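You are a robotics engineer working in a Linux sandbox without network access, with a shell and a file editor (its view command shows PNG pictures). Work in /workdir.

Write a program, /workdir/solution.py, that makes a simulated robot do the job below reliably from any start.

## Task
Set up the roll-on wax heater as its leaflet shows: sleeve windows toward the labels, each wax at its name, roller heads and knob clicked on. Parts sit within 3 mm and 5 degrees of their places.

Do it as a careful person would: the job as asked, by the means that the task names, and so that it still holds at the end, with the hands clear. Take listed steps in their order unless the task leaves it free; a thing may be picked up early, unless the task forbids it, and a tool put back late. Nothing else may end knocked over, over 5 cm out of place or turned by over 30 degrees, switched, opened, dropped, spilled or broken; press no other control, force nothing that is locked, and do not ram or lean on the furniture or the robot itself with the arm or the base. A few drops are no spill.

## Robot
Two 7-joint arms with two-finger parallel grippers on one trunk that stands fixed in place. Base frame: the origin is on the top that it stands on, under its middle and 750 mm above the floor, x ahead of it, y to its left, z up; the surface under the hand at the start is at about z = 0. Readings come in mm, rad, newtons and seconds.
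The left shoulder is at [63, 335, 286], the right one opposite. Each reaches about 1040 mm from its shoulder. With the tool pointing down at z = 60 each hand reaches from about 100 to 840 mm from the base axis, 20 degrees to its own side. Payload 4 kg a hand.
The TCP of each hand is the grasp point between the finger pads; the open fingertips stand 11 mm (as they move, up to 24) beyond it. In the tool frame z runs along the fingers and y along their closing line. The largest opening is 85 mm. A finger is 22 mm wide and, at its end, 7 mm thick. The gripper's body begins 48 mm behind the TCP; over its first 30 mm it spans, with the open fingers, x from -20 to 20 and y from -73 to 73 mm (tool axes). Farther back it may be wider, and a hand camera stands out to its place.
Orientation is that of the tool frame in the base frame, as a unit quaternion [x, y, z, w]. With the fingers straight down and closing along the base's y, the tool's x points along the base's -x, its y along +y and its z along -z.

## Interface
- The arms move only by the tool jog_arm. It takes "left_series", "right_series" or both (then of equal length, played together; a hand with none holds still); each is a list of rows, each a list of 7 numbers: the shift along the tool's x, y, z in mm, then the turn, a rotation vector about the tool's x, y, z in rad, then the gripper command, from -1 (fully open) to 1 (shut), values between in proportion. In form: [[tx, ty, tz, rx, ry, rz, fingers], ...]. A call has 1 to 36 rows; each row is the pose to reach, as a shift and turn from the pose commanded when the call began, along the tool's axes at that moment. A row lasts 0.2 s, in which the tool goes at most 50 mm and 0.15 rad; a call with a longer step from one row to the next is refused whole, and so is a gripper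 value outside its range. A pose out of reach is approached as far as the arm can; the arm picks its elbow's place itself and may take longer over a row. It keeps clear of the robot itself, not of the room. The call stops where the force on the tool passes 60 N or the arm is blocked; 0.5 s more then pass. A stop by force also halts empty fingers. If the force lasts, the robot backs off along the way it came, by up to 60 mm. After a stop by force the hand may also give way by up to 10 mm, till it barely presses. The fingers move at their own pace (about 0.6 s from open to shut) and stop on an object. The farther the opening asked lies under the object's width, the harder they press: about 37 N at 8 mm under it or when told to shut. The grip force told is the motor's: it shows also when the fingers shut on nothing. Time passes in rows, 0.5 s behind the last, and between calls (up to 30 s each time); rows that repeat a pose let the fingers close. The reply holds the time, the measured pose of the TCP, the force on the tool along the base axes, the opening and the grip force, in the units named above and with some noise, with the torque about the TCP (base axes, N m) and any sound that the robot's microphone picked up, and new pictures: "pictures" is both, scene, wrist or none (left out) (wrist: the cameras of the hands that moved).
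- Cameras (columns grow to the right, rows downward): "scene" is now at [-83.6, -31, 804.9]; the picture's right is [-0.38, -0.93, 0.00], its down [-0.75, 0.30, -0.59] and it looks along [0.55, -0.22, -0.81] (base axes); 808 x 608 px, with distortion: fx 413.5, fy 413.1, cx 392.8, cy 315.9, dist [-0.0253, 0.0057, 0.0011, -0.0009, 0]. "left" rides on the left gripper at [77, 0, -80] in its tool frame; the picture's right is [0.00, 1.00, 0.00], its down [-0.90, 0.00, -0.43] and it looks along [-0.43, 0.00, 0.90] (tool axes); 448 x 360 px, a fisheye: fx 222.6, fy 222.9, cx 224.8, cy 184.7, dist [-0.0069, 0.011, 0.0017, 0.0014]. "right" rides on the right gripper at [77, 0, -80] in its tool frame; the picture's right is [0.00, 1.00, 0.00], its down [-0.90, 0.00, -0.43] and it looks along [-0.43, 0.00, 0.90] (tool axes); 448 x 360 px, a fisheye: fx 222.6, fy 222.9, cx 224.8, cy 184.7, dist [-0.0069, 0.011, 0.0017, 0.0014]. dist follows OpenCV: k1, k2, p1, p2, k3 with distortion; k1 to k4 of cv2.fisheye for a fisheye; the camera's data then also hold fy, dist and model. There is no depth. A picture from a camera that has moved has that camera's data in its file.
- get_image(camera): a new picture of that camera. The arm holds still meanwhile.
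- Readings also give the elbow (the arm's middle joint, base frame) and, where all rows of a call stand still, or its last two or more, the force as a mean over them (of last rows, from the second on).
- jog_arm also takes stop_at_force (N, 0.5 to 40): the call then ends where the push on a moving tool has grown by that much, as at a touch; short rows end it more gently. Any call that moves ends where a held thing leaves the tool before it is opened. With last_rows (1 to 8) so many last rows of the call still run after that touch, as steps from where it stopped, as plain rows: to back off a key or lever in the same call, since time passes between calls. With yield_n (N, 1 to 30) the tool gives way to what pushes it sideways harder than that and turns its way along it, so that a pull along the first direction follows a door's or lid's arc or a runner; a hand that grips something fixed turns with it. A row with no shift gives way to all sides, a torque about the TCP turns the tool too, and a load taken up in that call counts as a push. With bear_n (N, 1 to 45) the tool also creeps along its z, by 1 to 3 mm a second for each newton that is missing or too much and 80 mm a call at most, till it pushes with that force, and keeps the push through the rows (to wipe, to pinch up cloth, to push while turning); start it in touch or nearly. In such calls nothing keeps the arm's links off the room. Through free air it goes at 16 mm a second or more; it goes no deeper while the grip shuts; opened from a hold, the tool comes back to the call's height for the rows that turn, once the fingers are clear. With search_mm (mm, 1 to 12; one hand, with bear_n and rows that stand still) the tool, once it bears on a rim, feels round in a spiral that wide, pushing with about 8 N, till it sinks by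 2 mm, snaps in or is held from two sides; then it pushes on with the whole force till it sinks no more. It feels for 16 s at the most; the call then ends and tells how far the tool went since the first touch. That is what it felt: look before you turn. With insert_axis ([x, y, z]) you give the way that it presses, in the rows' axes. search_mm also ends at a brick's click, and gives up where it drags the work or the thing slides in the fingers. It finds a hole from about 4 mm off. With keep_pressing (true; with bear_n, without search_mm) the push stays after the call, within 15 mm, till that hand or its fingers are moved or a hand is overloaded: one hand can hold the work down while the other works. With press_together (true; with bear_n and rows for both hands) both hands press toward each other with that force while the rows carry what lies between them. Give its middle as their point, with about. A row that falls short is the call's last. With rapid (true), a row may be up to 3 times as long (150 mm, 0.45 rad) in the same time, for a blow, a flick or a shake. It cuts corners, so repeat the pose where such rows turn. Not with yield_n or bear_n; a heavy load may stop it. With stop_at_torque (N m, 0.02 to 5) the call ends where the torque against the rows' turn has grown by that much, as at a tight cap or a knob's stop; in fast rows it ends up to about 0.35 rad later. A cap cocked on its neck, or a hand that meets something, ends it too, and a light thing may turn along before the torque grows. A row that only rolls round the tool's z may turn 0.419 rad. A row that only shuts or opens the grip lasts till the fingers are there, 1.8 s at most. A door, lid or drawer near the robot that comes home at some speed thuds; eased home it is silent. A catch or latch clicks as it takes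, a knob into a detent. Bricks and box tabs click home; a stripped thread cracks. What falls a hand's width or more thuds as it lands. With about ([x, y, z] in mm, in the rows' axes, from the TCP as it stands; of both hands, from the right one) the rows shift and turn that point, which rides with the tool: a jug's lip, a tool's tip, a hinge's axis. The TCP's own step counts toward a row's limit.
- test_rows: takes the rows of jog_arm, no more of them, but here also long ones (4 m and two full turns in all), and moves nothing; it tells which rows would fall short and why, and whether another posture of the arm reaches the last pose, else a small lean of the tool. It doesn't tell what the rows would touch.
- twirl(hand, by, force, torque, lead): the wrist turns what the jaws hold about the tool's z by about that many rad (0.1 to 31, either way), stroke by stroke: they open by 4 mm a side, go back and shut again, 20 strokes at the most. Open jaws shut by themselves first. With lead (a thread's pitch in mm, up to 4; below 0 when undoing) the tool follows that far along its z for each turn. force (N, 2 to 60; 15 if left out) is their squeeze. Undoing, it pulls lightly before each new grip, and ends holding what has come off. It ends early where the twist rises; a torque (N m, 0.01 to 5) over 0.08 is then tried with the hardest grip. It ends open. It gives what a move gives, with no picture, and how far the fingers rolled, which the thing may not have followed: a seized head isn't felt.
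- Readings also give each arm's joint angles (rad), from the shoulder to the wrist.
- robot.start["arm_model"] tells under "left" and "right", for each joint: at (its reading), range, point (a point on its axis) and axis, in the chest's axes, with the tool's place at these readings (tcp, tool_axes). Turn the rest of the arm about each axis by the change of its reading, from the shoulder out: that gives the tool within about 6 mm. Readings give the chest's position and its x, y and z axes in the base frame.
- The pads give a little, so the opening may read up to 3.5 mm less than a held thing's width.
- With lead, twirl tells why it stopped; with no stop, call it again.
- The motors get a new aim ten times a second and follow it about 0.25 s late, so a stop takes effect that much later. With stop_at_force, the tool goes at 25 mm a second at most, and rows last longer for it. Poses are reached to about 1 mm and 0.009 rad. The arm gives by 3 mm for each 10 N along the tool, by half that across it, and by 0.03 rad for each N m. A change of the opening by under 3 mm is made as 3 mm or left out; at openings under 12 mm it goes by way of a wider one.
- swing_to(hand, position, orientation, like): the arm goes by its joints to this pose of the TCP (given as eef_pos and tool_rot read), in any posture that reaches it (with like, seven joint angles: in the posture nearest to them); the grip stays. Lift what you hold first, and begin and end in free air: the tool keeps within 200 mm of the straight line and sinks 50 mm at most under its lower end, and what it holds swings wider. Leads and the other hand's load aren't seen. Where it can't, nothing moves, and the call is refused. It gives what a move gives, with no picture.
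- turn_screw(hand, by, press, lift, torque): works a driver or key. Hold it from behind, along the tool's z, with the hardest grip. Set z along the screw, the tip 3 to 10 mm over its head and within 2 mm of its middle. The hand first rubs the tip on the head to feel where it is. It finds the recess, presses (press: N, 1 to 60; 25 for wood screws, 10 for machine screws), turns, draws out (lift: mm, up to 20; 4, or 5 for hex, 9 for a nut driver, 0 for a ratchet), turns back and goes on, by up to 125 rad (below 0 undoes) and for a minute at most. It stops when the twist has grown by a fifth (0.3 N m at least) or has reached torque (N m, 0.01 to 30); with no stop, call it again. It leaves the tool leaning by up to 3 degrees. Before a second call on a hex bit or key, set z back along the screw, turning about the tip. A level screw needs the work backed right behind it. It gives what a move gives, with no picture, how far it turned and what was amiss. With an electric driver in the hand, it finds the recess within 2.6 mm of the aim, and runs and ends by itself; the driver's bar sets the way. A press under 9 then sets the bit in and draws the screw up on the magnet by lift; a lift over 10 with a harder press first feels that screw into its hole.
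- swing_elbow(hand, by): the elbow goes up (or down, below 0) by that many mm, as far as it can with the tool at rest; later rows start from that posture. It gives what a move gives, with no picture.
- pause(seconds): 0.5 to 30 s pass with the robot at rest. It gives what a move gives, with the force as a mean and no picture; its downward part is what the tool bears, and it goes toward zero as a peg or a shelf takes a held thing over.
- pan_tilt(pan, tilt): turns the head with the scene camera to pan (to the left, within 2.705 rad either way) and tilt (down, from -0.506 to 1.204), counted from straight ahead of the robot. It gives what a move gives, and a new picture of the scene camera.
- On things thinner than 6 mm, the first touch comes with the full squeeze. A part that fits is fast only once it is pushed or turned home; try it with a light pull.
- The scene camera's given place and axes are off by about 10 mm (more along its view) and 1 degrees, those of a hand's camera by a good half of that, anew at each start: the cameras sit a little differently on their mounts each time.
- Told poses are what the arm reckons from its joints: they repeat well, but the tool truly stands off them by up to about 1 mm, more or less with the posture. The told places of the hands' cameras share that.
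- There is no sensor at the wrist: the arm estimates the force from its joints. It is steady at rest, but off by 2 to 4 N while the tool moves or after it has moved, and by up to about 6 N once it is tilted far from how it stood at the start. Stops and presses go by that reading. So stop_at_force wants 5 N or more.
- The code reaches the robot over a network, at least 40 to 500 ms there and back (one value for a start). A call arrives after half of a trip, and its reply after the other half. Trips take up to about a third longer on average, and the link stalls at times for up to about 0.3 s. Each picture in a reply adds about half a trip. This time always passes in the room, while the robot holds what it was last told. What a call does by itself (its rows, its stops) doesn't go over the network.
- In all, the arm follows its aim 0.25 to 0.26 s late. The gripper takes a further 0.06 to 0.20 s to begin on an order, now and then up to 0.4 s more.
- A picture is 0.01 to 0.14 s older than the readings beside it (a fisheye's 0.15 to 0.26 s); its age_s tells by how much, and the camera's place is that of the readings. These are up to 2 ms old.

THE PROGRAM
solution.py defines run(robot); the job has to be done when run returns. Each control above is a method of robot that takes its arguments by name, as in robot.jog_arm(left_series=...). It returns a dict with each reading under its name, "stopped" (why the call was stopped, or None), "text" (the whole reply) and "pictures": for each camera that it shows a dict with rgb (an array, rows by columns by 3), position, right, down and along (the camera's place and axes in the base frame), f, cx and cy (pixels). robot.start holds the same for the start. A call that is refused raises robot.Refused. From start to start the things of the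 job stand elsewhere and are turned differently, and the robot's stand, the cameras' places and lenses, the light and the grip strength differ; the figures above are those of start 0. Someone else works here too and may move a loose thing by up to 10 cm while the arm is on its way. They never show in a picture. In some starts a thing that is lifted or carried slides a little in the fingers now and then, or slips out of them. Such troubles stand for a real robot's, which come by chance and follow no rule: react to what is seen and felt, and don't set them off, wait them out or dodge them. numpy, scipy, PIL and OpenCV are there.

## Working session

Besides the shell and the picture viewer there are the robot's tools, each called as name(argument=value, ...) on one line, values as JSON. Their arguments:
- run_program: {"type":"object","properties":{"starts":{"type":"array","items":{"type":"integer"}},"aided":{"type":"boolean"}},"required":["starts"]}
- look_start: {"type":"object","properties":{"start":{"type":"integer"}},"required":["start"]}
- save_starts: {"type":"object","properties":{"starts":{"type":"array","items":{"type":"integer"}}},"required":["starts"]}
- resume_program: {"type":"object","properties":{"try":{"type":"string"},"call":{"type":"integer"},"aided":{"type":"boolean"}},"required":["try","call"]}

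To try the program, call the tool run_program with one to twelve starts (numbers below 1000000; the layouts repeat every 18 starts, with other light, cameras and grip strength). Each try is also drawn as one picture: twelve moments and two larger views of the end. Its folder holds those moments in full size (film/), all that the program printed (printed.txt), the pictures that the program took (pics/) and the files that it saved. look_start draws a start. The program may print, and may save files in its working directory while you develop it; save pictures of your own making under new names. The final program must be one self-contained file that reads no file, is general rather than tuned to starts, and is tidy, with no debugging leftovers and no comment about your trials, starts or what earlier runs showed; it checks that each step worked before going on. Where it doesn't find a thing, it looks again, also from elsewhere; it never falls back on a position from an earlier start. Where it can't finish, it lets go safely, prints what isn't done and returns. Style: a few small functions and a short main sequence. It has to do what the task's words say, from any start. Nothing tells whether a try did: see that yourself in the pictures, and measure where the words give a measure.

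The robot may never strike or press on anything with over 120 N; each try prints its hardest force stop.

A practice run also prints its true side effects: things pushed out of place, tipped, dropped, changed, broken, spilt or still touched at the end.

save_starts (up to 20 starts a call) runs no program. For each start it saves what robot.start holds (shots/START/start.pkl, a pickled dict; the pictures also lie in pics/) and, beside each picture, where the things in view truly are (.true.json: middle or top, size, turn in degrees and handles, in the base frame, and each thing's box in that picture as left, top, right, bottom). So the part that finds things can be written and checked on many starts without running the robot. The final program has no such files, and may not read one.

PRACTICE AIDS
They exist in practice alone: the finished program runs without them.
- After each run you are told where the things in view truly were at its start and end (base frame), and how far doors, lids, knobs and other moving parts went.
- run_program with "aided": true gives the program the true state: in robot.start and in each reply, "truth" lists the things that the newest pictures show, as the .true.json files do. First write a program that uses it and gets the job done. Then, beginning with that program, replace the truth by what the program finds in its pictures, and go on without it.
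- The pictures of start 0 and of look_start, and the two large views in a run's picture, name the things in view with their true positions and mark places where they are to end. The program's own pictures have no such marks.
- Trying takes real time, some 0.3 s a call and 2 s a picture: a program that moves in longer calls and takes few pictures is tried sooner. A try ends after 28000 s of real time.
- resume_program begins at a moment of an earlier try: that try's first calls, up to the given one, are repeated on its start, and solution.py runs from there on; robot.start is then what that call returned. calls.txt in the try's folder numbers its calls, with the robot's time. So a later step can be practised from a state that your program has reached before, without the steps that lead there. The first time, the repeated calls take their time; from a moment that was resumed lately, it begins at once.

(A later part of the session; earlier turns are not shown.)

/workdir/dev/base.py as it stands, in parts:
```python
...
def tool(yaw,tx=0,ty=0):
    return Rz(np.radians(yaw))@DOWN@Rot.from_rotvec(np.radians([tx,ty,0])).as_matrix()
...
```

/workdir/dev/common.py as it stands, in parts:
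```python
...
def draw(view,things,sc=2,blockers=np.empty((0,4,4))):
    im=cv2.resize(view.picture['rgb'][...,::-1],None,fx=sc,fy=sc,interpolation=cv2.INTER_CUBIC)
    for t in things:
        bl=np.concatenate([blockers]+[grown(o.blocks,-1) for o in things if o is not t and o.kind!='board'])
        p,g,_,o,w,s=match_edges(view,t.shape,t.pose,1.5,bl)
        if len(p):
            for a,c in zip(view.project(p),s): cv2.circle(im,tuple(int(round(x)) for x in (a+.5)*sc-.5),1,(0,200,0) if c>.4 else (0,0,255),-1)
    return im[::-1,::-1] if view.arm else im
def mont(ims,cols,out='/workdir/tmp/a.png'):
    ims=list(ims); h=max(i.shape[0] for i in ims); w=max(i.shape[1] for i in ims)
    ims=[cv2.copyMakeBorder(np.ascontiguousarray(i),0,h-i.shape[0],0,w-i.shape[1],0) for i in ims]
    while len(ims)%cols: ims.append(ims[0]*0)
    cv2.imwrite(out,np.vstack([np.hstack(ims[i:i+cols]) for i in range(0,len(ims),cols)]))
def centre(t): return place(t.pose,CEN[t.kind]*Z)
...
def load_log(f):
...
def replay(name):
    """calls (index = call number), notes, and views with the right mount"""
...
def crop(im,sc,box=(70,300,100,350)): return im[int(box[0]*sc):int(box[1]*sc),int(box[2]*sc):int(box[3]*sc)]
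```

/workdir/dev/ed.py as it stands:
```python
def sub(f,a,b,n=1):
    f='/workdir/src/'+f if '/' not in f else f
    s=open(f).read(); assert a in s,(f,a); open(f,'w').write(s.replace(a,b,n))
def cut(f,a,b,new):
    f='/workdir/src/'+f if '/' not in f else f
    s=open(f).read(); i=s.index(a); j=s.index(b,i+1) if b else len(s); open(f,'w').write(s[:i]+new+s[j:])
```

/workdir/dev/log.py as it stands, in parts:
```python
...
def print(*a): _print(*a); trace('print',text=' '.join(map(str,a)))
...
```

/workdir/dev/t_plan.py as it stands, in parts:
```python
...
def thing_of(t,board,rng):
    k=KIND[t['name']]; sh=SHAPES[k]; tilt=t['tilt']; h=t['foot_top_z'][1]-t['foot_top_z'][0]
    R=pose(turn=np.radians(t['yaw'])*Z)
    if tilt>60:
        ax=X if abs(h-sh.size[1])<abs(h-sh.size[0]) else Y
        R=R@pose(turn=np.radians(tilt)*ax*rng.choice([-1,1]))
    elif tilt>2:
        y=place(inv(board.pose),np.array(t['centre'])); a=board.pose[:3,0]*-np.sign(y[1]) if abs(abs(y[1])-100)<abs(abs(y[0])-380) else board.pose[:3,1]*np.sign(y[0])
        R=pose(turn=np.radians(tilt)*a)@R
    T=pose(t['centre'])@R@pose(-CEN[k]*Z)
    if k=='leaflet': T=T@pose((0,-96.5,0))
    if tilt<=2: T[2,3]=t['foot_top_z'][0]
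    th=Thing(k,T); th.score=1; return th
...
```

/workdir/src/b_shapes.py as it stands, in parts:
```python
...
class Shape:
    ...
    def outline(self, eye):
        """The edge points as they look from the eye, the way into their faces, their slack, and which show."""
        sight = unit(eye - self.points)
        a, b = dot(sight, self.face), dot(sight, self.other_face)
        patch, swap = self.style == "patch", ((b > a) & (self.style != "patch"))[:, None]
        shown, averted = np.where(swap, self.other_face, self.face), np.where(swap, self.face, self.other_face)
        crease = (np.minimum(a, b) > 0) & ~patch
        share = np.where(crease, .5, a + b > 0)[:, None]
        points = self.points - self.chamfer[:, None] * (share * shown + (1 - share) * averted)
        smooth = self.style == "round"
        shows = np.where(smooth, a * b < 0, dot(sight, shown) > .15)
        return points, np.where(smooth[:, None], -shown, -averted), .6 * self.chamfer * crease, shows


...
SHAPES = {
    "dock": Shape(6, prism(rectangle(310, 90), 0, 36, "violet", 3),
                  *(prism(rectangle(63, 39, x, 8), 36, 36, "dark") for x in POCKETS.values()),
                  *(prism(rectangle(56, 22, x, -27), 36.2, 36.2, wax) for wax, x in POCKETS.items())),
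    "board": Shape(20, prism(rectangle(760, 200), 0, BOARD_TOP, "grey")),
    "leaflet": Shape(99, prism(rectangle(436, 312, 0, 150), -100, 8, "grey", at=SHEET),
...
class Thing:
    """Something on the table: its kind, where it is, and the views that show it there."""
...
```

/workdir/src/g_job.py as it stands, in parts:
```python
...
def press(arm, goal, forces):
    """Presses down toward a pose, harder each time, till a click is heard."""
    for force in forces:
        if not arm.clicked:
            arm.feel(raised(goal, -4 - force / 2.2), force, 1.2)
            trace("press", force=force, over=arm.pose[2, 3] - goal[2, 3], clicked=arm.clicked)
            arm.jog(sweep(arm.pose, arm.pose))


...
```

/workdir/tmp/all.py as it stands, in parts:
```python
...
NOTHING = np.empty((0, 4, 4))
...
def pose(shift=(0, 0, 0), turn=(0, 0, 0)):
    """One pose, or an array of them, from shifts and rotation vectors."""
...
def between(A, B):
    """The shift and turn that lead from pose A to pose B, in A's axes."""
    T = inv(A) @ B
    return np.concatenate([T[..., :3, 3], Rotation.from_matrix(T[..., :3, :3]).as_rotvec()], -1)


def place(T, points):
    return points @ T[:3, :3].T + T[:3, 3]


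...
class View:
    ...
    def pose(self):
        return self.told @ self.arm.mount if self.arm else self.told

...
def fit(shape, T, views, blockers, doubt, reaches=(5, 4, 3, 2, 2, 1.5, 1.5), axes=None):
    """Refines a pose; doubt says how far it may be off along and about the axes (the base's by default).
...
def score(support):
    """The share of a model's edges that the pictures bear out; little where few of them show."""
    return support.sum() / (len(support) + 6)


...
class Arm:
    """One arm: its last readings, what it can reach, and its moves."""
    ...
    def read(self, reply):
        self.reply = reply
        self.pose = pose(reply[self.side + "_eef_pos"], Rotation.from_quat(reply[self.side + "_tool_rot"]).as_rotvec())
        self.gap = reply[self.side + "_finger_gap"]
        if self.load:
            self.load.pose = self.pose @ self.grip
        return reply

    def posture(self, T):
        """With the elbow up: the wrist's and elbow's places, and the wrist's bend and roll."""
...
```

View /workdir/runs/013_start3/film.png

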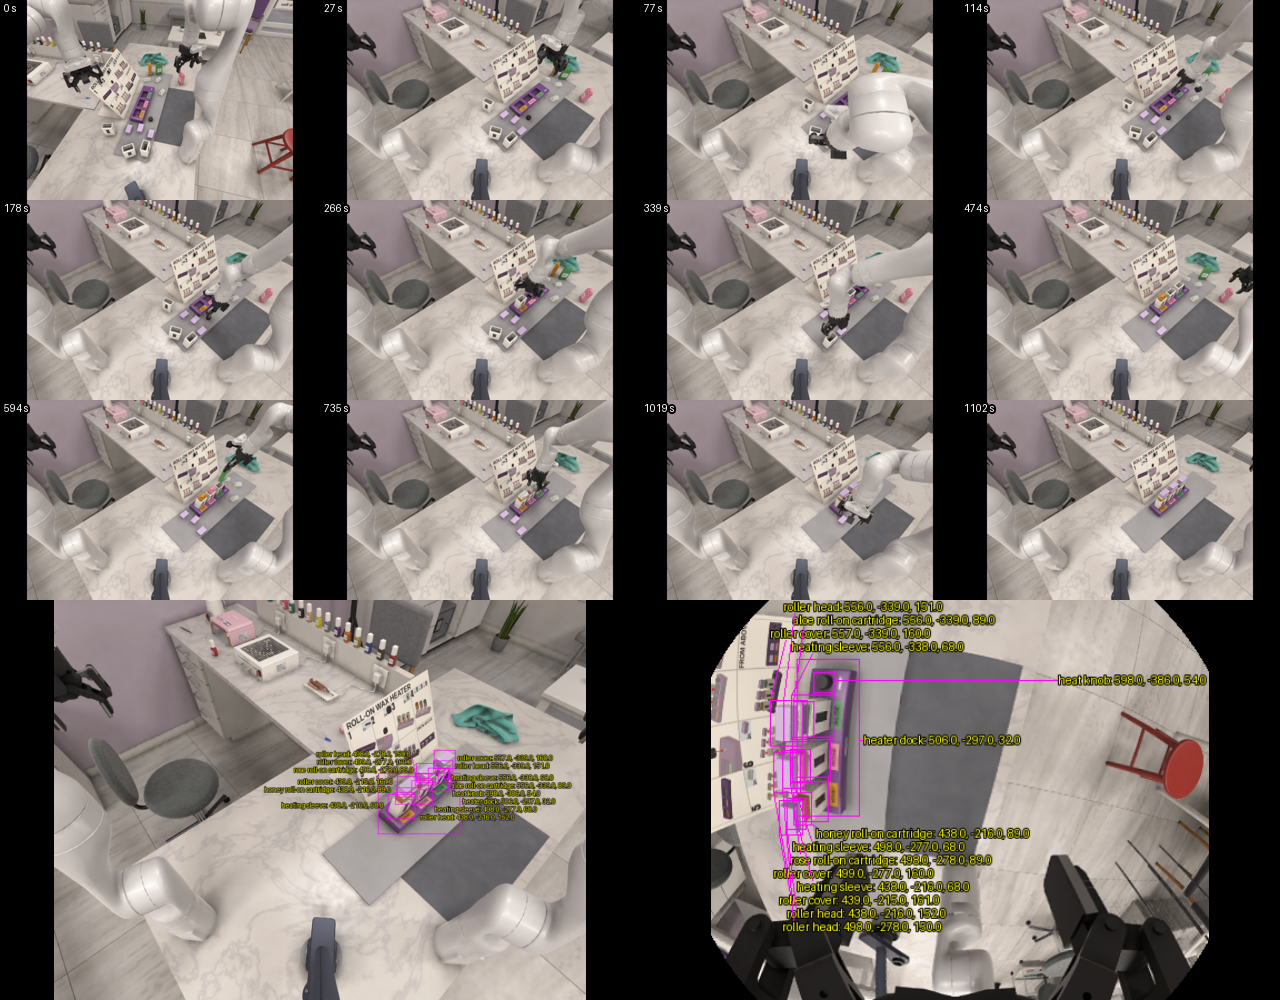

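```bash
cd /workdir && cat > dev/calls.py <<'E'
exec(open('/workdir/dev/common.py').read())
L=[x for x in load_log('/workdir/runs/%s/log.pkl'%sys.argv[1]) if x[0]!='note']
class R: start=L[0][2]
A={s:Arm(R,s) for s in ('left','right')}
for i,(n,a,r) in enumerate(L):
    if isinstance(r,str): print(i,n,'REFUSED',r[:200]); continue
    side='left' if 'left_series' in a or a.get('hand')=='left' else 'right'; arm=A[side]; P=arm.pose
    if 'left_eef_pos' in r: [x.read(r) for x in A.values()]
    if int(sys.argv[2])<=i<=int(sys.argv[3]):
        if n in('get_image','pan_tilt'): print(i,n); continue
        s='%d %s %s'%(i,n[:9],side[0])
        if n=='jog_arm':
            row=a[side+'_series'][-1]; aim=P@pose(row[:3],row[3:6]); s+=' rows %d aim %s miss %s %s'%(len(a[side+'_series']),aim[:3,3].round(),between(aim,arm.pose).round(2),{k:v for k,v in a.items() if 'series' not in k} or '')
        j=[v for k,v in r.items() if k.startswith(side+'_joint')][0]
        print(s,'gap',arm.gap,'F',r[side+'_contact_force'],'q',np.round(j,1),'sag %.0f'%norm(arm.posture(arm.pose)[1]-r[side+'_elbow']),'roll %.1f'%arm.posture(arm.pose)[3],str(r['stopped'])[:110] if r['stopped'] else '',r.get('heard') or '')
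E
python3 dev/notes.py 013_start9 0 110 inspect,move,print,pick,shut,check | cut -c1-170; python3 dev/calls.py 013_start9 44 62 | cut -c1-220
```

```text
51 inspect kind=knob lost=False found=0.80 [ 359.4 -247.4    8. ] y-1 t0
51 move name=knob side=right cost=5.29 seats=True grip=[ 0.   0.  31.2] y45 t180 end=[ 590.2 -368.9   44.3] y-45 t0 part=[ 359.4 -247.4    8. ] y-1 t0
53 pick n=54 score=0.71 off=[0.0 -0.2 -0.1 | 0.1 -0.0 -0.2]
56 shut gap=30.10 off=[0.1 0.3 0.4 | -0.0 -0.1 0.2]
72 print text=knob: the right arm fell short of its aim
79 inspect kind=knob lost=False found=0.70 [ 591.5 -368.3   45.9] y-46 t1
79 move name=knob side=right cost=4.35 seats=True grip=[ 0.   0.  28.2] y15 t180 end=[ 589.6 -368.3   44.3] y-45 t0 part=[ 591.5 -368.3   45.9] y-46 t1
81 pick n=58 score=0.63 off=[-0.1 -0.1 -0.1 | -0.0 -0.0 -0.1]
84 shut gap=29.60 off=[-0.0 0.3 0.1 | -0.3 -0.3 0.5]
100 print text=knob: the right arm fell short of its aim
105 inspect kind=knob lost=False found=0.71 [ 592.2 -368.4   45.9] y-46 t0
105 move name=knob side=right cost=4.35 seats=True grip=[ 0.   0.  28.2] y15 t180 end=[ 590.1 -368.7   44.3] y-45 t0 part=[ 592.2 -368.4   45.9] y-46 t0
107 pick n=58 score=0.68 off=[-0.2 -0.2 -0.0 | 0.0 -0.0 -0.0]
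110 shut gap=29.60 off=[-0.2 -0.5 0.1 | -0.2 0.0 0.0]
44 get_image
45 jog_arm r rows 22 aim [ 491. -288.  146.] miss [-0.2  -0.14  0.59 -0.   -0.    0.  ]  gap 85.1 F [1.7, -0.5, 0.7] q [-0.   0.5 -0.1  1.8  0.1  0.9  0.6] sag 26 roll 0.7  
46 get_image
47 jog_arm r rows 30 aim [ 360. -273.  146.] miss [ 0.3  -0.03 -0.14 -0.   -0.   -0.01]  gap 85.1 F [1.0, -2.0, -0.5] q [ 0.2  0.2  0.3  2.2 -0.4  0.7 -1.2] sag 20 roll -1.3  
48 get_image
49 jog_arm r rows 30 aim [ 360. -229.  146.] miss [-0.3   0.47 -0.71  0.   -0.   -0.  ]  gap 85.1 F [-0.1, -1.4, 1.7] q [ 0.3  0.3 -0.2  2.1  0.3  0.8  0.5] sag 28 roll 0.6  
50 jog_arm r rows 8 aim [ 360. -222.  146.] miss [ 0.29 -0.67 -0.14 -0.    0.    0.01]  gap 85.1 F [0.9, 0.0, -1.2] q [ 0.3  0.3 -0.3  2.1  0.4  0.9  0.8] sag 38 roll 0.9  
51 get_image
52 jog_arm r rows 17 aim [ 359. -247.   89.] miss [-0.03  0.27  0.3  -0.   -0.   -0.01]  gap 49.9 F [-1.4, -1.8, 2.3] q [ 0.2  0.4 -0.1  2.2  0.1  0.5  0.4] sag 24 roll 0.5  
53 get_image
54 jog_arm r rows 3 aim [ 359. -248.   79.] miss [-0.03  0.04 -0.37 -0.   -0.   -0.  ]  gap 49.9 F [-1.0, -0.8, 2.0] q [ 0.2  0.4 -0.1  2.3  0.1  0.5  0.4] sag 23 roll 0.5  
55 jog_arm r rows 11 aim [ 359. -248.   39.] miss [ 0.21  0.18  0.53 -0.   -0.   -0.  ] {'stop_at_force': 9} gap 49.9 F [0.1, 1.2, 0.5] q [ 0.2  0.5 -0.1  2.3  0.1  0.3  0.4] sag 21 roll 0.5  
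56 jog_arm r rows 1 aim [ 360. -248.   39.] miss [-0.07  0.07 -0.1   0.    0.    0.  ]  gap 30.1 F [-0.1, 1.3, 0.9] q [ 0.2  0.5 -0.1  2.3  0.1  0.3  0.4] sag 21 roll 0.5  
57 jog_arm r rows 3 aim [ 360. -248.   64.] miss [ 0.  -0.  -0.8 -0.  -0.   0. ]  gap 30.1 F [-0.8, -1.5, -1.2] q [ 0.2  0.5 -0.1  2.3  0.1  0.4  0.4] sag 22 roll 0.5  
58 jog_arm r rows 19 aim [ 590. -369.  132.] miss [ 0.36 -0.25  1.24  0.   -0.   -0.  ]  gap 30.1 F [-0.2, 0.3, -0.5] q [-0.   0.7  0.1  1.5 -0.1  1.   0.1] sag 5 roll 0.1  
59 get_image
60 jog_arm r rows 4 aim [ 590. -369.  100.] miss [-0.44 -0.04 -0.24 -0.   -0.    0.  ]  gap 30.1 F [1.1, -0.1, 0.1] q [-0.   0.7  0.1  1.5 -0.   0.9  0.1] sag 5 roll 0.1  
61 get_image
62 jog_arm r rows 3 aim [ 590. -368.   91.] miss [ 0.29  0.58 -0.05 -0.01  0.01  0.  ]  gap 30.1 F [1.0, -0.2, 1.3] q [-0.   0.7  0.1  1.5 -0.1  0.9  0.1] sag 5 roll 0.1  
```

```bash
cd /workdir && for s in 2 9; do python3 dev/notes.py 013_start$s 0 999 touch,search,press,print | cut -c1-75 | awk '{printf "%s; ", $0} END{print ""}' | sed 's/off=//g; s/over=//g;s/clicked=//g; s/ | [^]]*\]/]/g; s/why=[^;]*//g'; done
```

```text
61 touch 2.13 [-0.7 -0.6 -2.0]; 62 press force=20 2.13 False; 64 press force=30 -4.47 True; 92 touch 18.52 [-0.1 0.0 -18.5]; 93 search 0.12 [-0.3 -2.0 -0.1] ; 120 touch 19.76 [0.1 -0.5 -19.8]; 121 search -0.04 [-0.2 -0.4 0.0] ; 142 print text=aloe sleeve: the sleeve slipped out of the fingers; 189 touch 0.24 [-0.2 -0.2 -0.2]; 215 touch 77.50 [-0.6 -0.3 -77.5]; 216 search -0.30 [0.1 1.1 0.3] ; 243 touch -0.50 [-0.0 0.4 0.5]; 267 touch 78.29 [-0.4 -0.7 -78.3]; 268 search 0.29 [0.1 0.3 -0.3] ; 297 touch 5.60 [-0.2 0.3 -5.6]; 298 press force=20 1.20 True; 323 touch 6.72 [0.5 -0.5 -6.7]; 324 press force=20 2.72 False; 326 press force=30 -1.38 True; 350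 touch 6.85 [0.4 0.5 -6.9]; 351 press force=20 4.55 False; 353 press force=30 3.15 False; 355 press force=40 -3.15 True; 382 touch -0.59 [0.2 0.6 0.6]; 408 touch 0.42 [0.6 0.4 -0.4]; 434 touch -0.19 [0.9 0.7 -0.1]; 443 print text=The heater is set up.; 
63 touch 1.46 [-0.1 0.2 -1.5]; 64 press force=20 1.16 False; 66 press force=30 -1.54 False; 68 press force=40 -7.54 False; 72 print text=knob: the right arm fell short of its aim; 91 touch 1.74 [0.6 -0.3 -1.7]; 92 press force=20 1.64 False; 94 press force=30 -2.66 False; 96 press force=40 -4.96 True; 100 print text=knob: the right arm fell short of its aim; 117 touch 1.39 [0.2 -0.3 -1.4]; 118 press force=20 1.79 False; 120 press force=30 -0.21 False; 122 press force=40 -3.11 True; 150 touch 0.28 [-0.2 -0.2 -0.3]; 176 touch 19.90 [0.1 -0.3 -19.9]; 177 search -0.30 [-0.2 -0.4 0.3] ; 201 touch 19.82 [-6.0 -0.6 -18.9]; 202 search 0.82 [-3.2 -0.5 0.0] ; 229 touch 78.43 [20.9 0.5 -75.6]; 230 search 3.33 [8.7 0.4 -1.1] ; 231 touch 3.33 [0.5 -0.1 -3.3]; 232 search 2.73 [-0.9 -0.2 -2.9] ; 240 touch 20.86 [6.3 -0.4 -19.9]; 241 search 2.26 [7.0 1.1 -0.4] ; 242 touch 2.16 [0.4 -0.2 -2.1]; 243 search 1.56 [-0.5 -0.6 -1.7] ; 268 touch -0.48 [0.4 -0.1 0.5]; 292 touch -0.36 [-0.1 0.4 0.4]; 315 touch 5.80 [0.3 -0.4 -5.8]; 316 press force=20 1.80 True; 341 touch 6.26 [0.5 -0.7 -6.3]; 342 press force=20 4.46 False; 344 press force=30 -0.54 True; 368 touch 6.47 [0.5 -0.2 -6.5]; 369 press force=20 4.47 False; 371 press force=30 2.07 True; 397 touch 0.61 [0.0 -0.1 -0.6]; 420 touch -0.88 [-0.3 0.1 1.0]; 443 touch -0.19 [0.8 -0.4 -0.0]; 452 print text=The heater is set up.; 
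```

```bash
cd /workdir && python3 dev/calls.py 013_start9 63 73 | cut -c1-290; python3 dev/calls.py 013_start9 91 100 | cut -c1-200;  python3 dev/notes.py 013_start9 205 245 move,load,holder,dock,in,check | cut -c1-170; python3 - <<'E'
exec(open('/workdir/dev/common.py').read())
C,N,V,A=replay('013_start9')
for i,v in V.items():
    if 55<i<130 and v.truth: print(i,[(t['centre'],t['foot_top_z']) for t in v.truth if 'knob' in t['name'] or 'dock' in t['name']])
E
```

```text
63 jog_arm r rows 12 aim [ 590. -368.   69.] miss [-0.12  0.2  -7.45  0.    0.    0.  ] {'stop_at_force': 8} gap 30.1 F [0.6, -0.5, 2.8] q [-0.   0.8  0.1  1.5 -0.1  0.9  0.1] sag 5 roll 0.1 stopped in row 12 (right hand): the force on the tool changed by as much as was asked; the commande
64 jog_arm r rows 13 aim [ 590. -368.   62.] miss [  0.17   0.32 -14.25   0.    -0.    -0.  ] {'stop_at_force': 20} gap 30.1 F [0.8, 1.6, 1.7] q [-0.   0.8  0.1  1.5 -0.1  0.9  0.1] sag 4 roll 0.1 stopped in row 12 (right hand): the force on the tool changed by as much as was asked; the co
65 jog_arm r rows 1 aim [ 590. -368.   76.] miss [-0.   0.1 -0.  -0.   0.   0. ]  gap 30.1 F [1.0, 1.5, 1.3] q [-0.   0.8  0.1  1.5 -0.1  0.9  0.1] sag 4 roll 0.1  
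66 jog_arm r rows 16 aim [ 590. -368.   57.] miss [  1.27   0.33 -16.09  -0.01   0.    -0.  ] {'stop_at_force': 30} gap 30.1 F [-6.8, -0.8, 28.6] q [-0.   0.8  0.1  1.5 -0.   0.9  0.1] sag 6 roll 0.1  
67 jog_arm r rows 1 aim [ 591. -368.   73.] miss [ 0.1 -0.1  0.2 -0.   0.  -0. ]  gap 30.1 F [-6.5, -0.7, 28.4] q [-0.   0.8  0.1  1.5 -0.   0.9  0.1] sag 6 roll 0.1  
68 jog_arm r rows 18 aim [ 590. -368.   53.] miss [  3.17   0.43 -14.64   0.     0.01   0.01] {'stop_at_force': 40} gap 29.6 F [-12.5, 0.0, 52.3] q [-0.   0.8  0.1  1.5 -0.1  0.8  0.1] sag 5 roll 0.1  
69 jog_arm r rows 1 aim [ 593. -368.   67.] miss [ 0.1 -0.   0.  -0.  -0.   0. ]  gap 29.6 F [-12.3, 0.0, 52.2] q [-0.   0.8  0.1  1.5 -0.1  0.8  0.1] sag 5 roll 0.1  
70 get_image
71 jog_arm r rows 1 aim [ 593. -368.   67.] miss [-0.2 -0.1 -0.2  0.   0.   0. ]  gap 50.4 F [0.0, 0.0, 0.4] q [-0.   0.8  0.1  1.5 -0.1  0.8  0.1] sag 4 roll 0.1  
72 jog_arm r rows 4 aim [ 593. -368.  118.] miss [-4.79 -1.19 31.07 -0.   -0.01 -0.  ]  gap 50.4 F [-0.1, -0.6, -0.5] q [-0.   0.7  0.1  1.5 -0.1  0.9  0.1] sag 5 roll 0.1  
73 jog_arm r rows 30 aim [ 588. -370.  143.] miss [ 0.37 -1.38  0.15 -0.   -0.   -0.  ]  gap 85.1 F [-1.1, -0.3, 0.2] q [ 0.2  0.6  0.5  1.6 -0.6  0.9 -1.7] sag 78 roll -2.0  
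91 jog_arm r rows 11 aim [ 590. -368.   67.] miss [ 0.63 -0.33 -7.74 -0.   -0.   -0.  ] {'stop_at_force': 8} gap 29.6 F [0.0, -1.5, 3.6] q [-0.1  0.8  0.   1.5  0.   0.9 -0.5] sag 7 roll -0.5 stopped 
92 jog_arm r rows 13 aim [ 590. -368.   59.] miss [ -0.03  -0.27 -14.73   0.01  -0.    -0.  ] {'stop_at_force': 20} gap 29.6 F [0.6, -0.5, 3.0] q [-0.1  0.8 -0.   1.5  0.   0.9 -0.4] sag 6 roll -0.4 s
93 jog_arm r rows 1 aim [ 590. -368.   74.] miss [ 0.05  0.09 -0.    0.    0.    0.  ]  gap 29.6 F [0.7, -0.4, 3.0] q [-0.1  0.8 -0.   1.5  0.   0.9 -0.4] sag 7 roll -0.4  
94 jog_arm r rows 17 aim [ 590. -368.   55.] miss [  1.79  -0.51 -14.98   0.01   0.01  -0.  ] {'stop_at_force': 30} gap 29.6 F [-6.3, -1.4, 28.9] q [-0.1  0.8 -0.   1.5  0.   0.8 -0.4] sag 6 roll -0.4
95 jog_arm r rows 1 aim [ 592. -369.   70.] miss [ 0.09 -0.05  0.    0.    0.    0.  ]  gap 29.6 F [-6.3, -1.4, 28.9] q [-0.1  0.8 -0.   1.5  0.   0.8 -0.4] sag 6 roll -0.4  
96 jog_arm r rows 17 aim [ 590. -368.   50.] miss [  2.19  -0.62 -17.22   0.     0.01   0.  ] {'stop_at_force': 40} gap 29.6 F [-12.5, -2.2, 57.8] q [-0.1  0.8  0.   1.5  0.   0.8 -0.5] sag 5 roll -0.
97 jog_arm r rows 1 aim [ 592. -369.   68.] miss [ 0.17 -0.1   0.   -0.   -0.   -0.  ]  gap 29.6 F [-12.2, -2.2, 57.7] q [-0.1  0.8  0.   1.5  0.   0.8 -0.5] sag 6 roll -0.5  
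98 get_image
99 jog_arm r rows 1 aim [ 592. -369.   68.] miss [ 0.18 -0.1  -0.7   0.    0.   -0.  ]  gap 49.9 F [0.6, -1.6, 1.8] q [-0.1  0.8  0.   1.5  0.   0.8 -0.5] sag 5 roll -0.5  pop
100 jog_arm r rows 4 aim [ 592. -369.  118.] miss [-4.37  0.99 33.46 -0.01 -0.01  0.01]  gap 49.9 F [0.7, -0.2, -1.6] q [-0.1  0.8  0.   1.5  0.   0.9 -0.5] sag 5 roll -0.5  
211 dock n=357 score=0.60 off=[-0.1 0.2 0.0 | -0.0 0.0 -0.1]
211 check score=0.81 off=[-0.1 -0.2 0.6 | 0.3 -0.1 0.2]
216 move name=honey cartridge side=right cost=4.50 seats=True grip=[  3.8   0.  105. ] y180 t165 end=[ 430.  -201.4   34.1] y135 t0 part=[ 757.8 -521.3    8.1] y136 t0
225 load n=77 kept=0.59 slid=0.60 off=[-0.3 0.2 -0.3 | 0.2 0.1 -0.0]
225 dock n=206 score=0.72 off=[0.5 0.3 -0.0 | -0.0 0.0 0.0]
225 holder n=26 score=0.63 off=[-0.2 0.1 0.0 | -0.0 -0.0 0.0]
227 load n=75 kept=0.63 slid=0.64 off=[0.1 0.1 0.0 | 0.2 -0.3 -0.0]
227 dock n=186 score=0.74 off=[-0.2 -0.3 -0.0 | 0.0 -0.0 0.0]
227 holder n=23 score=0.65 off=[0.2 0.2 0.0 | -0.0 -0.0 0.1]
233 load n=49 kept=0.62 slid=0.64 off=[-0.2 0.2 0.2 | 0.1 0.0 0.0]
233 in over=2.55 clicked=False
236 load n=77 kept=0.45 slid=0.55 off=[-0.1 -0.3 0.1 | -0.1 0.0 -0.1]
236 dock n=185 score=0.72 off=[0.5 0.4 0.0 | -0.0 0.0 -0.0]
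236 holder n=29 score=0.16 off=[0.1 -0.0 -0.0 | 0.0 0.0 -0.0]
238 load n=75 kept=0.46 slid=0.55 off=[-0.3 -0.1 -0.1 | -0.0 0.1 -0.1]
238 dock n=187 score=0.70 off=[-0.2 -0.1 -0.0 | 0.0 0.0 0.0]
238 holder n=24 score=0.23 off=[0.2 -0.0 -0.0 | 0.0 0.0 -0.0]
244 load n=49 kept=0.62 slid=0.63 off=[-0.5 0.1 -0.1 | 0.1 0.3 0.0]
244 in over=1.69 clicked=False
59 [([496.0, -281.0, 32.0], [8.0, 55.0]), ([590.0, -369.0, 109.0], [100.0, 119.0])]
61 [([496.0, -281.0, 32.0], [8.0, 55.0]), ([590.0, -369.0, 79.0], [69.0, 89.0])]
70 [([497.0, -281.0, 31.0], [8.0, 55.0]), ([591.0, -369.0, 55.0], [45.0, 64.0])]
76 [([497.0, -281.0, 32.0], [8.0, 55.0]), ([591.0, -369.0, 55.0], [46.0, 65.0])]
79 [([497.0, -281.0, 32.0], [8.0, 55.0]), ([591.0, -369.0, 55.0], [46.0, 65.0])]
81 [([497.0, -281.0, 32.0], [8.0, 55.0]), ([591.0, -369.0, 55.0], [46.0, 65.0])]
87 [([497.0, -281.0, 32.0], [8.0, 55.0]), ([590.0, -369.0, 110.0], [100.0, 119.0])]
89 [([497.0, -281.0, 32.0], [8.0, 55.0]), ([591.0, -369.0, 79.0], [69.0, 88.0])]
98 [([498.0, -281.0, 31.0], [8.0, 55.0]), ([592.0, -369.0, 54.0], [44.0, 63.0])]
102 [([498.0, -281.0, 32.0], [8.0, 55.0]), ([592.0, -369.0, 55.0], [46.0, 65.0])]
105 [([498.0, -281.0, 32.0], [8.0, 55.0]), ([592.0, -369.0, 55.0], [46.0, 65.0])]
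107 [([498.0, -281.0, 32.0], [8.0, 55.0]), ([592.0, -369.0, 55.0], [46.0, 65.0])]
113 [([498.0, -281.0, 32.0], [8.0, 55.0]), ([589.0, -370.0, 109.0], [100.0, 119.0])]
115 [([498.0, -281.0, 32.0], [8.0, 55.0]), ([592.0, -368.0, 79.0], [70.0, 89.0])]
124 [([498.0, -281.0, 31.0], [8.0, 55.0]), ([592.0, -368.0, 54.0], [44.0, 63.0])]
128 [([498.0, -281.0, 32.0], [8.0, 55.0]), ([592.0, -368.0, 54.0], [44.0, 63.0])]
```

```bash
cd /workdir && python3 dev/notes.py 013_start3 300 430 load,holder,touch,check | cut -c1-130; python3 - <<'E'
exec(open('/workdir/dev/common.py').read())
C,N,V,A=replay('013_start3')
for i,v in V.items():
    if 355<i<390 and v.truth:
        d=[t for t in v.truth if 'dock' in t['name']][0]; D=pose(d['centre'][:2]+[8],np.radians(d['yaw'])*Z)
        print(i,[(t['name'][-5:],place(inv(D),np.array(t['centre'])).round(1).tolist(),t['tilt']) for t in v.truth if abs(place(inv(D),np.array(t['centre']))[:2]-(-20,8)).max()<8 and t['centre'][2]>140])
E
```

```text
304 load n=108 kept=0.63 slid=0.65 off=[-0.3 -0.1 0.2 | -0.1 -0.1 0.0]
304 holder n=37 score=0.59 off=[-0.1 1.6 -0.0 | -0.0 -0.0 -0.6]
306 load n=108 kept=0.64 slid=0.64 off=[0.1 0.1 0.1 | -0.0 -0.2 0.1]
306 holder n=21 score=0.62 off=[0.1 0.1 -0.0 | -0.0 -0.0 -0.1]
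308 touch over=6.94 off=[0.2 -1.0 -6.9 | -0.2 0.4 -0.0]
313 load n=108 kept=0.67 slid=0.67 off=[-0.2 0.0 -0.1 | -0.0 -0.2 0.1]
318 check score=0.68 off=[0.3 0.7 -0.0 | -0.5 -0.1 0.3]
334 load n=46 kept=0.59 slid=0.63 off=[-0.5 0.1 -0.1 | -0.0 -0.1 0.0]
334 holder n=74 score=0.60 off=[0.3 0.1 0.0 | -0.0 0.0 0.1]
336 load n=47 kept=0.57 slid=0.59 off=[0.1 0.0 0.2 | -0.0 -0.1 0.0]
336 holder n=52 score=0.51 off=[0.4 -0.2 0.0 | -0.0 0.0 0.1]
338 touch over=1.13 off=[0.0 -0.1 -1.1 | -0.3 0.4 0.1]
339 load n=48 kept=0.50 slid=0.56 off=[0.4 -0.1 1.7 | 0.0 -2.3 -0.0]
344 check score=0.67 off=[0.3 0.5 0.5 | 0.7 0.3 -0.1]
360 load n=48 kept=0.46 slid=0.55 off=[0.5 0.1 2.8 | 0.0 -5.3 0.0]
360 holder n=70 score=0.61 off=[0.1 0.3 -0.0 | -0.0 -0.0 -0.1]
363 load n=48 kept=0.47 slid=0.50 off=[0.1 -0.0 -0.3 | -0.0 -0.0 -0.0]
363 holder n=46 score=0.56 off=[0.1 -0.0 0.0 | -0.0 0.0 0.1]
365 touch over=9.84 off=[1.5 -0.4 -9.7 | 0.0 -0.4 -0.0]
367 load n=48 kept=0.52 slid=0.56 off=[0.3 -0.1 0.3 | 0.0 0.2 -0.0]
370 load n=48 kept=0.48 slid=0.50 off=[-0.3 -0.0 -0.3 | 0.0 -0.0 -0.0]
370 holder n=58 score=0.53 off=[-0.2 0.3 -0.0 | -0.0 -0.0 -0.2]
372 load n=48 kept=0.47 slid=0.48 off=[-0.2 -0.0 -0.2 | 0.0 0.0 -0.0]
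372 holder n=48 score=0.57 off=[-0.5 -0.0 -0.0 | 0.0 -0.0 0.0]
374 touch over=9.92 off=[1.1 0.2 -9.9 | 0.2 -0.3 0.1]
376 load n=48 kept=0.52 slid=0.55 off=[0.3 0.1 0.3 | 0.0 0.1 0.0]
379 load n=48 kept=0.54 slid=0.55 off=[-0.2 0.1 -0.3 | -0.0 0.0 0.0]
379 holder n=57 score=0.54 off=[-0.4 -0.3 0.0 | -0.0 0.0 0.1]
381 load n=47 kept=0.45 slid=0.53 off=[1.4 -0.2 -2.2 | -0.0 -0.4 -0.1]
381 holder n=46 score=0.56 off=[0.1 -0.2 0.0 | -0.0 0.0 0.1]
383 touch over=2.57 off=[-0.3 -0.8 -2.6 | 0.0 -0.1 -0.0]
384 load n=48 kept=0.52 slid=0.60 off=[-1.2 0.2 1.6 | 0.0 2.6 0.1]
389 check score=0.73 off=[0.3 0.9 -0.6 | 0.7 0.2 -0.2]
419 load n=54 kept=0.67 slid=0.68 off=[-0.1 -0.0 0.0 | -0.1 -0.0 0.1]
419 holder n=141 score=0.56 off=[-0.0 1.5 -0.0 | -0.0 -0.0 -0.4]
421 load n=54 kept=0.62 slid=0.61 off=[-0.2 -0.0 0.0 | -0.0 -0.0 0.0]
421 holder n=81 score=0.63 off=[0.0 0.6 0.0 | -0.0 -0.0 -0.3]
423 touch over=0.14 off=[0.4 0.5 -0.1 | 0.2 0.1 -0.2]
424 load n=54 kept=0.58 slid=0.61 off=[0.0 -0.1 0.1 | -0.0 0.0 0.0]
430 check score=0.62 off=[0.5 2.5 -0.4 | 0.3 -0.1 0.3]
360 [('cover', [-19.2, 7.4, 213.0], 1), (' head', [-20.6, 7.4, 143.0], 0)]
363 [('cover', [-19.2, 7.4, 186.0], 6), (' head', [-20.6, 7.4, 143.0], 0)]
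367 [('cover', [-21.3, 6.7, 164.0], 6), (' head', [-22.7, 6.7, 143.0], 2)]
370 [('cover', [-21.4, 8.1, 202.0], 6), (' head', [-20.6, 7.4, 142.0], 0)]
372 [('cover', [-19.9, 6.7, 185.0], 5), (' head', [-20.6, 7.4, 142.0], 0)]
376 [('cover', [-18.5, 8.2, 164.0], 5), (' head', [-19.9, 8.1, 142.0], 0)]
379 [('cover', [-18.5, 8.2, 202.0], 5), (' head', [-19.2, 7.4, 142.0], 0)]
381 [('cover', [-18.5, 6.7, 185.0], 5), (' head', [-19.2, 7.4, 142.0], 0)]
384 [('cover', [-19.9, 8.1, 154.0], 5), (' head', [-19.9, 8.1, 142.0], 0)]
387 [('cover', [-19.2, 8.9, 152.0], 0), (' head', [-19.2, 7.4, 142.0], 0)]
389 [('cover', [-19.2, 8.9, 152.0], 0), (' head', [-19.2, 7.4, 142.0], 0)]
```

```bash
cd /workdir && python3 - <<'E'
exec(open('/workdir/dev/common.py').read())
ims=[]
for run,idx in (('013_start3',(334,360,419)),('013_start9',None)):
    C,N,V,A=replay(run)
    mv=[d for t,d in N if t=='move' and 'cover' in d['name']]
    idx=idx or [[x['call'] for t,x in N if t=='load' and x['call']>d['call']][0] for d in mv]
    for i in idx:
        v=V[i]; g=[d for d in mv if d['call']<i][-1]['grip']; th=Thing('cover',v.tool@inv(g))
        t=min((t for t in v.truth if 'cover' in t['name']),key=lambda t:norm(centre(th)-t['centre'])); print(i,place(inv(v.tool),np.array(t['centre'])).round(1),place(inv(g),12*Z),t['tilt'])
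        ims.append(crop(draw(v,[th],4),4,(90,240,170,280)))
mont(ims,3)
E
```

```text
334 [-0.2 -0.6 17.2] [ 0.    0.   17.03] 0
360 [ 0.6  0.5 17.7] [ 0.    0.   17.03] 1
419 [-0.  -0.2 13.1] [ 0.    0.   13.25] 0
393 [ 0.9  0.4 17. ] [ 0.    0.   17.03] 1
416 [ 1.  0. 16.] [-0.    0.   17.03] 0
439 [-0.2  0.3 17.1] [-0.    0.   17.03] 1
```

View /workdir/tmp/a.png

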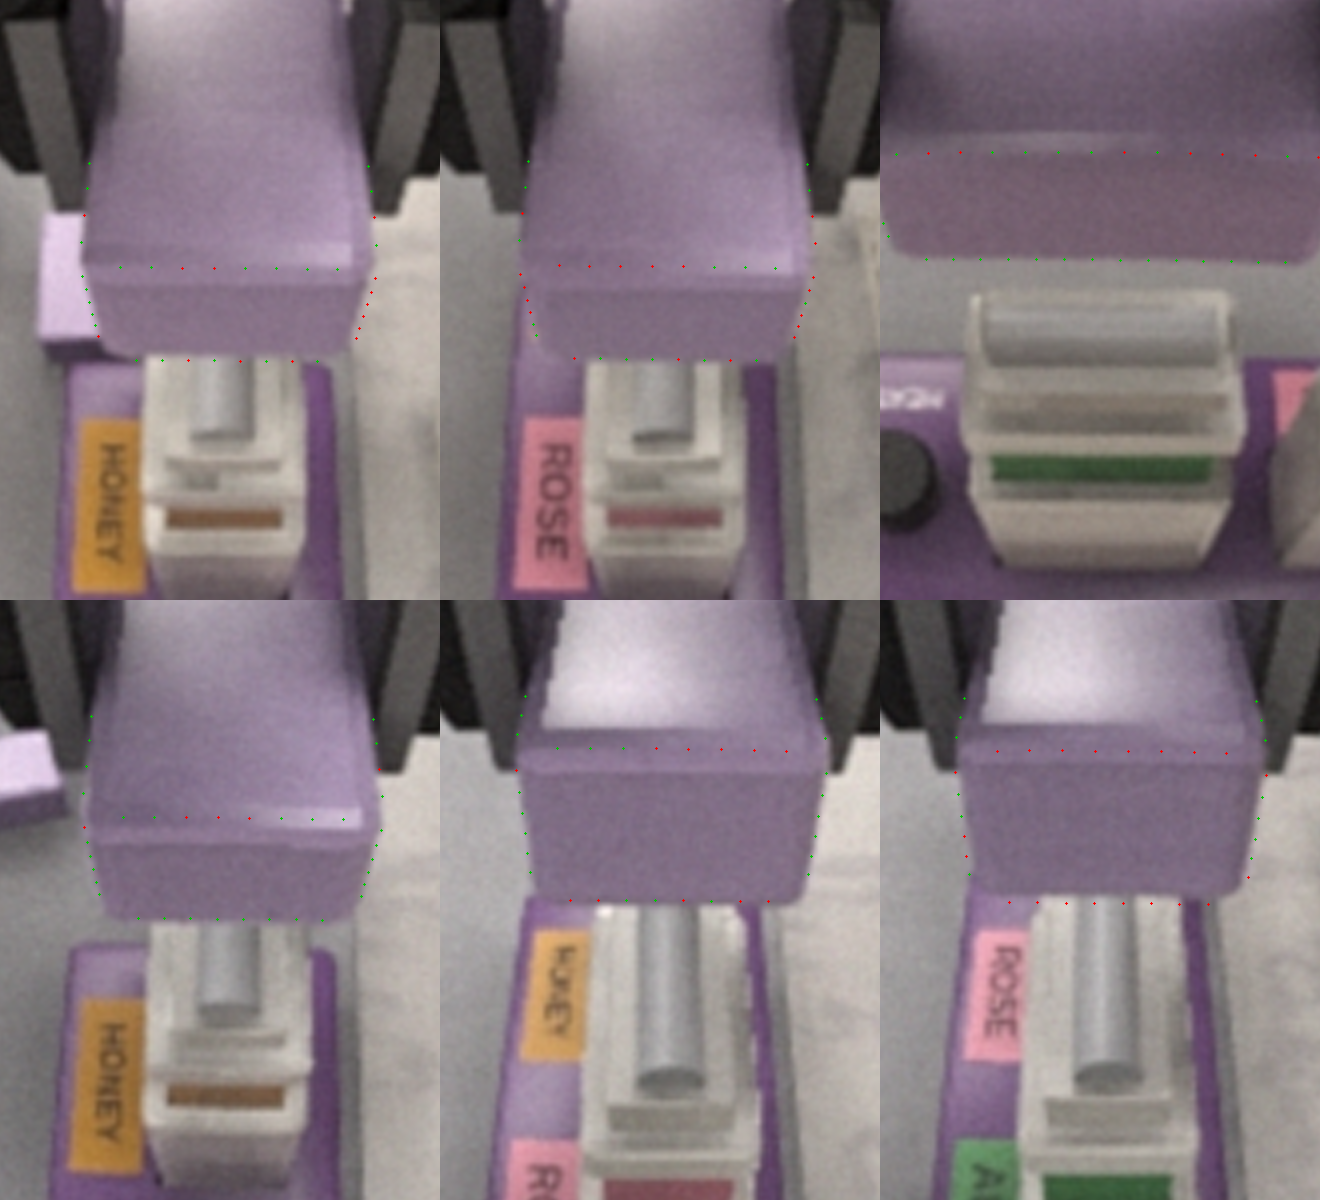

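```bash
cd /workdir && python3 - <<'E'
exec(open('/workdir/dev/ed.py').read())
sub('b_shapes.py','''        share = np.where(crease, .5, a + b > 0)[:, None]
''','''        wide = self.chamfer > .012 * norm(eye - self.points, axis=1)    # such a chamfer shows as two lines
        share = np.where(crease, np.where(wide, np.arange(len(a)) % 2, .5), a + b > 0)[:, None]
''')
sub('b_shapes.py','.6 * self.chamfer * crease, shows','self.chamfer * crease * np.where(wide, .15, .6), shows')
E
cat > dev/t_ch.py <<'E'
exec(open('/workdir/dev/common.py').read())
cases={k:[] for k in ('cover','sleeve','head','rose','dock')}
for run in ('013_start3','013_start9','013_start2'):
    C,N,V,A=replay(run); mv=None
    dock=[x for t,d in N if t=='stock' for x in d['things']][0][2]
    for i in [i for i in V if 38<i<47]: cases['dock'].append(([V[i]],dock,None))
    for t,d in N:
        if t=='move': mv=d; first=True; kind=d['name'].split()[-1]; kind={'cartridge':d['name'].split()[0]}.get(kind,kind)
        if t=='pick' and kind in cases and d['score']>.4:
            idx=[i for i in V if i<=d['call']][-3:]; cases[kind].append(([V[i] for i in idx],mv['part'],None))
        if t=='load' and first and kind in cases:
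            first=False; v=V[d['call']]; cases[kind].append(([v],v.tool@inv(mv['grip']),v.tool))
for k,cs in cases.items():
    sh=SHAPES[k]; base=sh.chamfer.copy(); m=base>0; print(k,len(cs),base.max())
    for c in ((.3,.7,1.2,1.8) if k=='rose' else (1,1.5,2,2.4,2.8,3.2,3.6)):
        sh.chamfer=np.where(m,c,0); S=[];H=[];O=[]
        for views,T,tool in cs:
            if tool is None: S.append(score(fit(sh,T,views,NOTHING,(3,3,3,.05,.05,.05),(3,2,1.5,1.5))[1]))
            else:
                F,s=fit(sh,T,views,NOTHING,(5,.3,5,.005,.15,.005),(4,3,2,1.5,1.5),tool); H.append(score(s)); O.append(np.r_[place(inv(tool),place(F,sh.middle))-place(inv(tool),place(T,sh.middle)),np.degrees(between(T,F)[4])])
        print('  c %.1f free %.3f'%(c,np.mean(S)),*(('hand %.3f'%np.mean(H),'mean',np.mean(O,0).round(2),'sd',np.std(O,0).round(2)) if H else ()))
E
python3 dev/t_ch.py
```

```text
cover 18 2.0
  c 1.0 free 0.646 hand 0.611 mean [-1.3   0.05  1.67  0.18] sd [0.66 0.08 0.53 0.51]
  c 1.5 free 0.684 hand 0.586 mean [-0.79  0.06  0.96  0.23] sd [0.66 0.08 0.62 1.14]
  c 2.0 free 0.702 hand 0.581 mean [-0.35  0.06  0.42  0.54] sd [0.61 0.08 0.56 0.96]
  c 2.4 free 0.657 hand 0.587 mean [ 0.15  0.06 -0.14  0.65] sd [0.68 0.07 0.67 0.78]
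  c 2.8 free 0.643 hand 0.578 mean [ 0.5   0.05 -0.66  0.59] sd [0.65 0.06 0.72 0.8 ]
  c 3.2 free 0.635 hand 0.565 mean [ 0.83  0.05 -1.17  0.68] sd [0.6  0.06 0.83 0.92]
  c 3.6 free 0.618 hand 0.539 mean [ 1.12  0.04 -1.5   0.7 ] sd [0.63 0.06 1.03 0.99]
sleeve 21 2.4
  c 1.0 free 0.608 hand 0.581 mean [-1.27  0.09  1.09  0.14] sd [0.65 0.17 0.92 0.53]
  c 1.5 free 0.661 hand 0.598 mean [-1.01  0.11  0.78  0.16] sd [0.51 0.2  0.78 0.35]
  c 2.0 free 0.685 hand 0.635 mean [-0.64  0.13  0.41  0.09] sd [0.53 0.22 0.57 0.24]
  c 2.4 free 0.712 hand 0.664 mean [-0.4   0.14  0.15  0.05] sd [0.56 0.24 0.44 0.22]
  c 2.8 free 0.738 hand 0.688 mean [-0.22  0.14 -0.07  0.03] sd [0.53 0.25 0.39 0.23]
  c 3.2 free 0.749 hand 0.702 mean [-0.04  0.14 -0.23  0.02] sd [0.49 0.26 0.33 0.27]
  c 3.6 free 0.743 hand 0.704 mean [ 0.2   0.15 -0.37 -0.06] sd [0.49 0.26 0.27 0.34]
head 18 1.5
  c 1.0 free 0.649 hand 0.659 mean [-0.76  0.11  1.33 -0.08] sd [0.51 0.23 1.11 0.65]
  c 1.5 free 0.658 hand 0.635 mean [-0.37  0.12  1.09  0.06] sd [0.48 0.22 1.09 1.05]
  c 2.0 free 0.660 hand 0.620 mean [0.08 0.12 0.76 0.56] sd [0.5  0.22 1.01 1.26]
  c 2.4 free 0.662 hand 0.602 mean [0.41 0.11 0.53 0.74] sd [0.49 0.21 0.96 1.38]
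  c 2.8 free 0.632 hand 0.581 mean [0.65 0.11 0.32 0.91] sd [0.37 0.21 0.92 1.49]
  c 3.2 free 0.627 hand 0.558 mean [ 0.61  0.09 -0.01  0.48] sd [0.95 0.16 0.57 0.83]
  c 3.6 free 0.622 hand 0.551 mean [ 0.75  0.09 -0.08  0.63] sd [1.1  0.17 0.86 0.83]
rose 6 0.7
  c 0.3 free 0.725 hand 0.604 mean [-0.23 -0.04  0.46  0.09] sd [0.27 0.17 0.68 0.17]
  c 0.7 free 0.735 hand 0.608 mean [ 0.   -0.05  0.15  0.05] sd [0.27 0.16 0.61 0.19]
  c 1.2 free 0.739 hand 0.590 mean [ 0.34 -0.05 -0.2  -0.08] sd [0.43 0.15 0.7  0.36]
  c 1.8 free 0.684 hand 0.572 mean [ 0.71 -0.03 -0.64 -0.17] sd [0.35 0.14 0.58 0.27]
dock 10 3.0
  c 1.0 free 0.720
  c 1.5 free 0.753
  c 2.0 free 0.785
  c 2.4 free 0.813
  c 2.8 free 0.827
  c 3.2 free 0.831
  c 3.6 free 0.828
```

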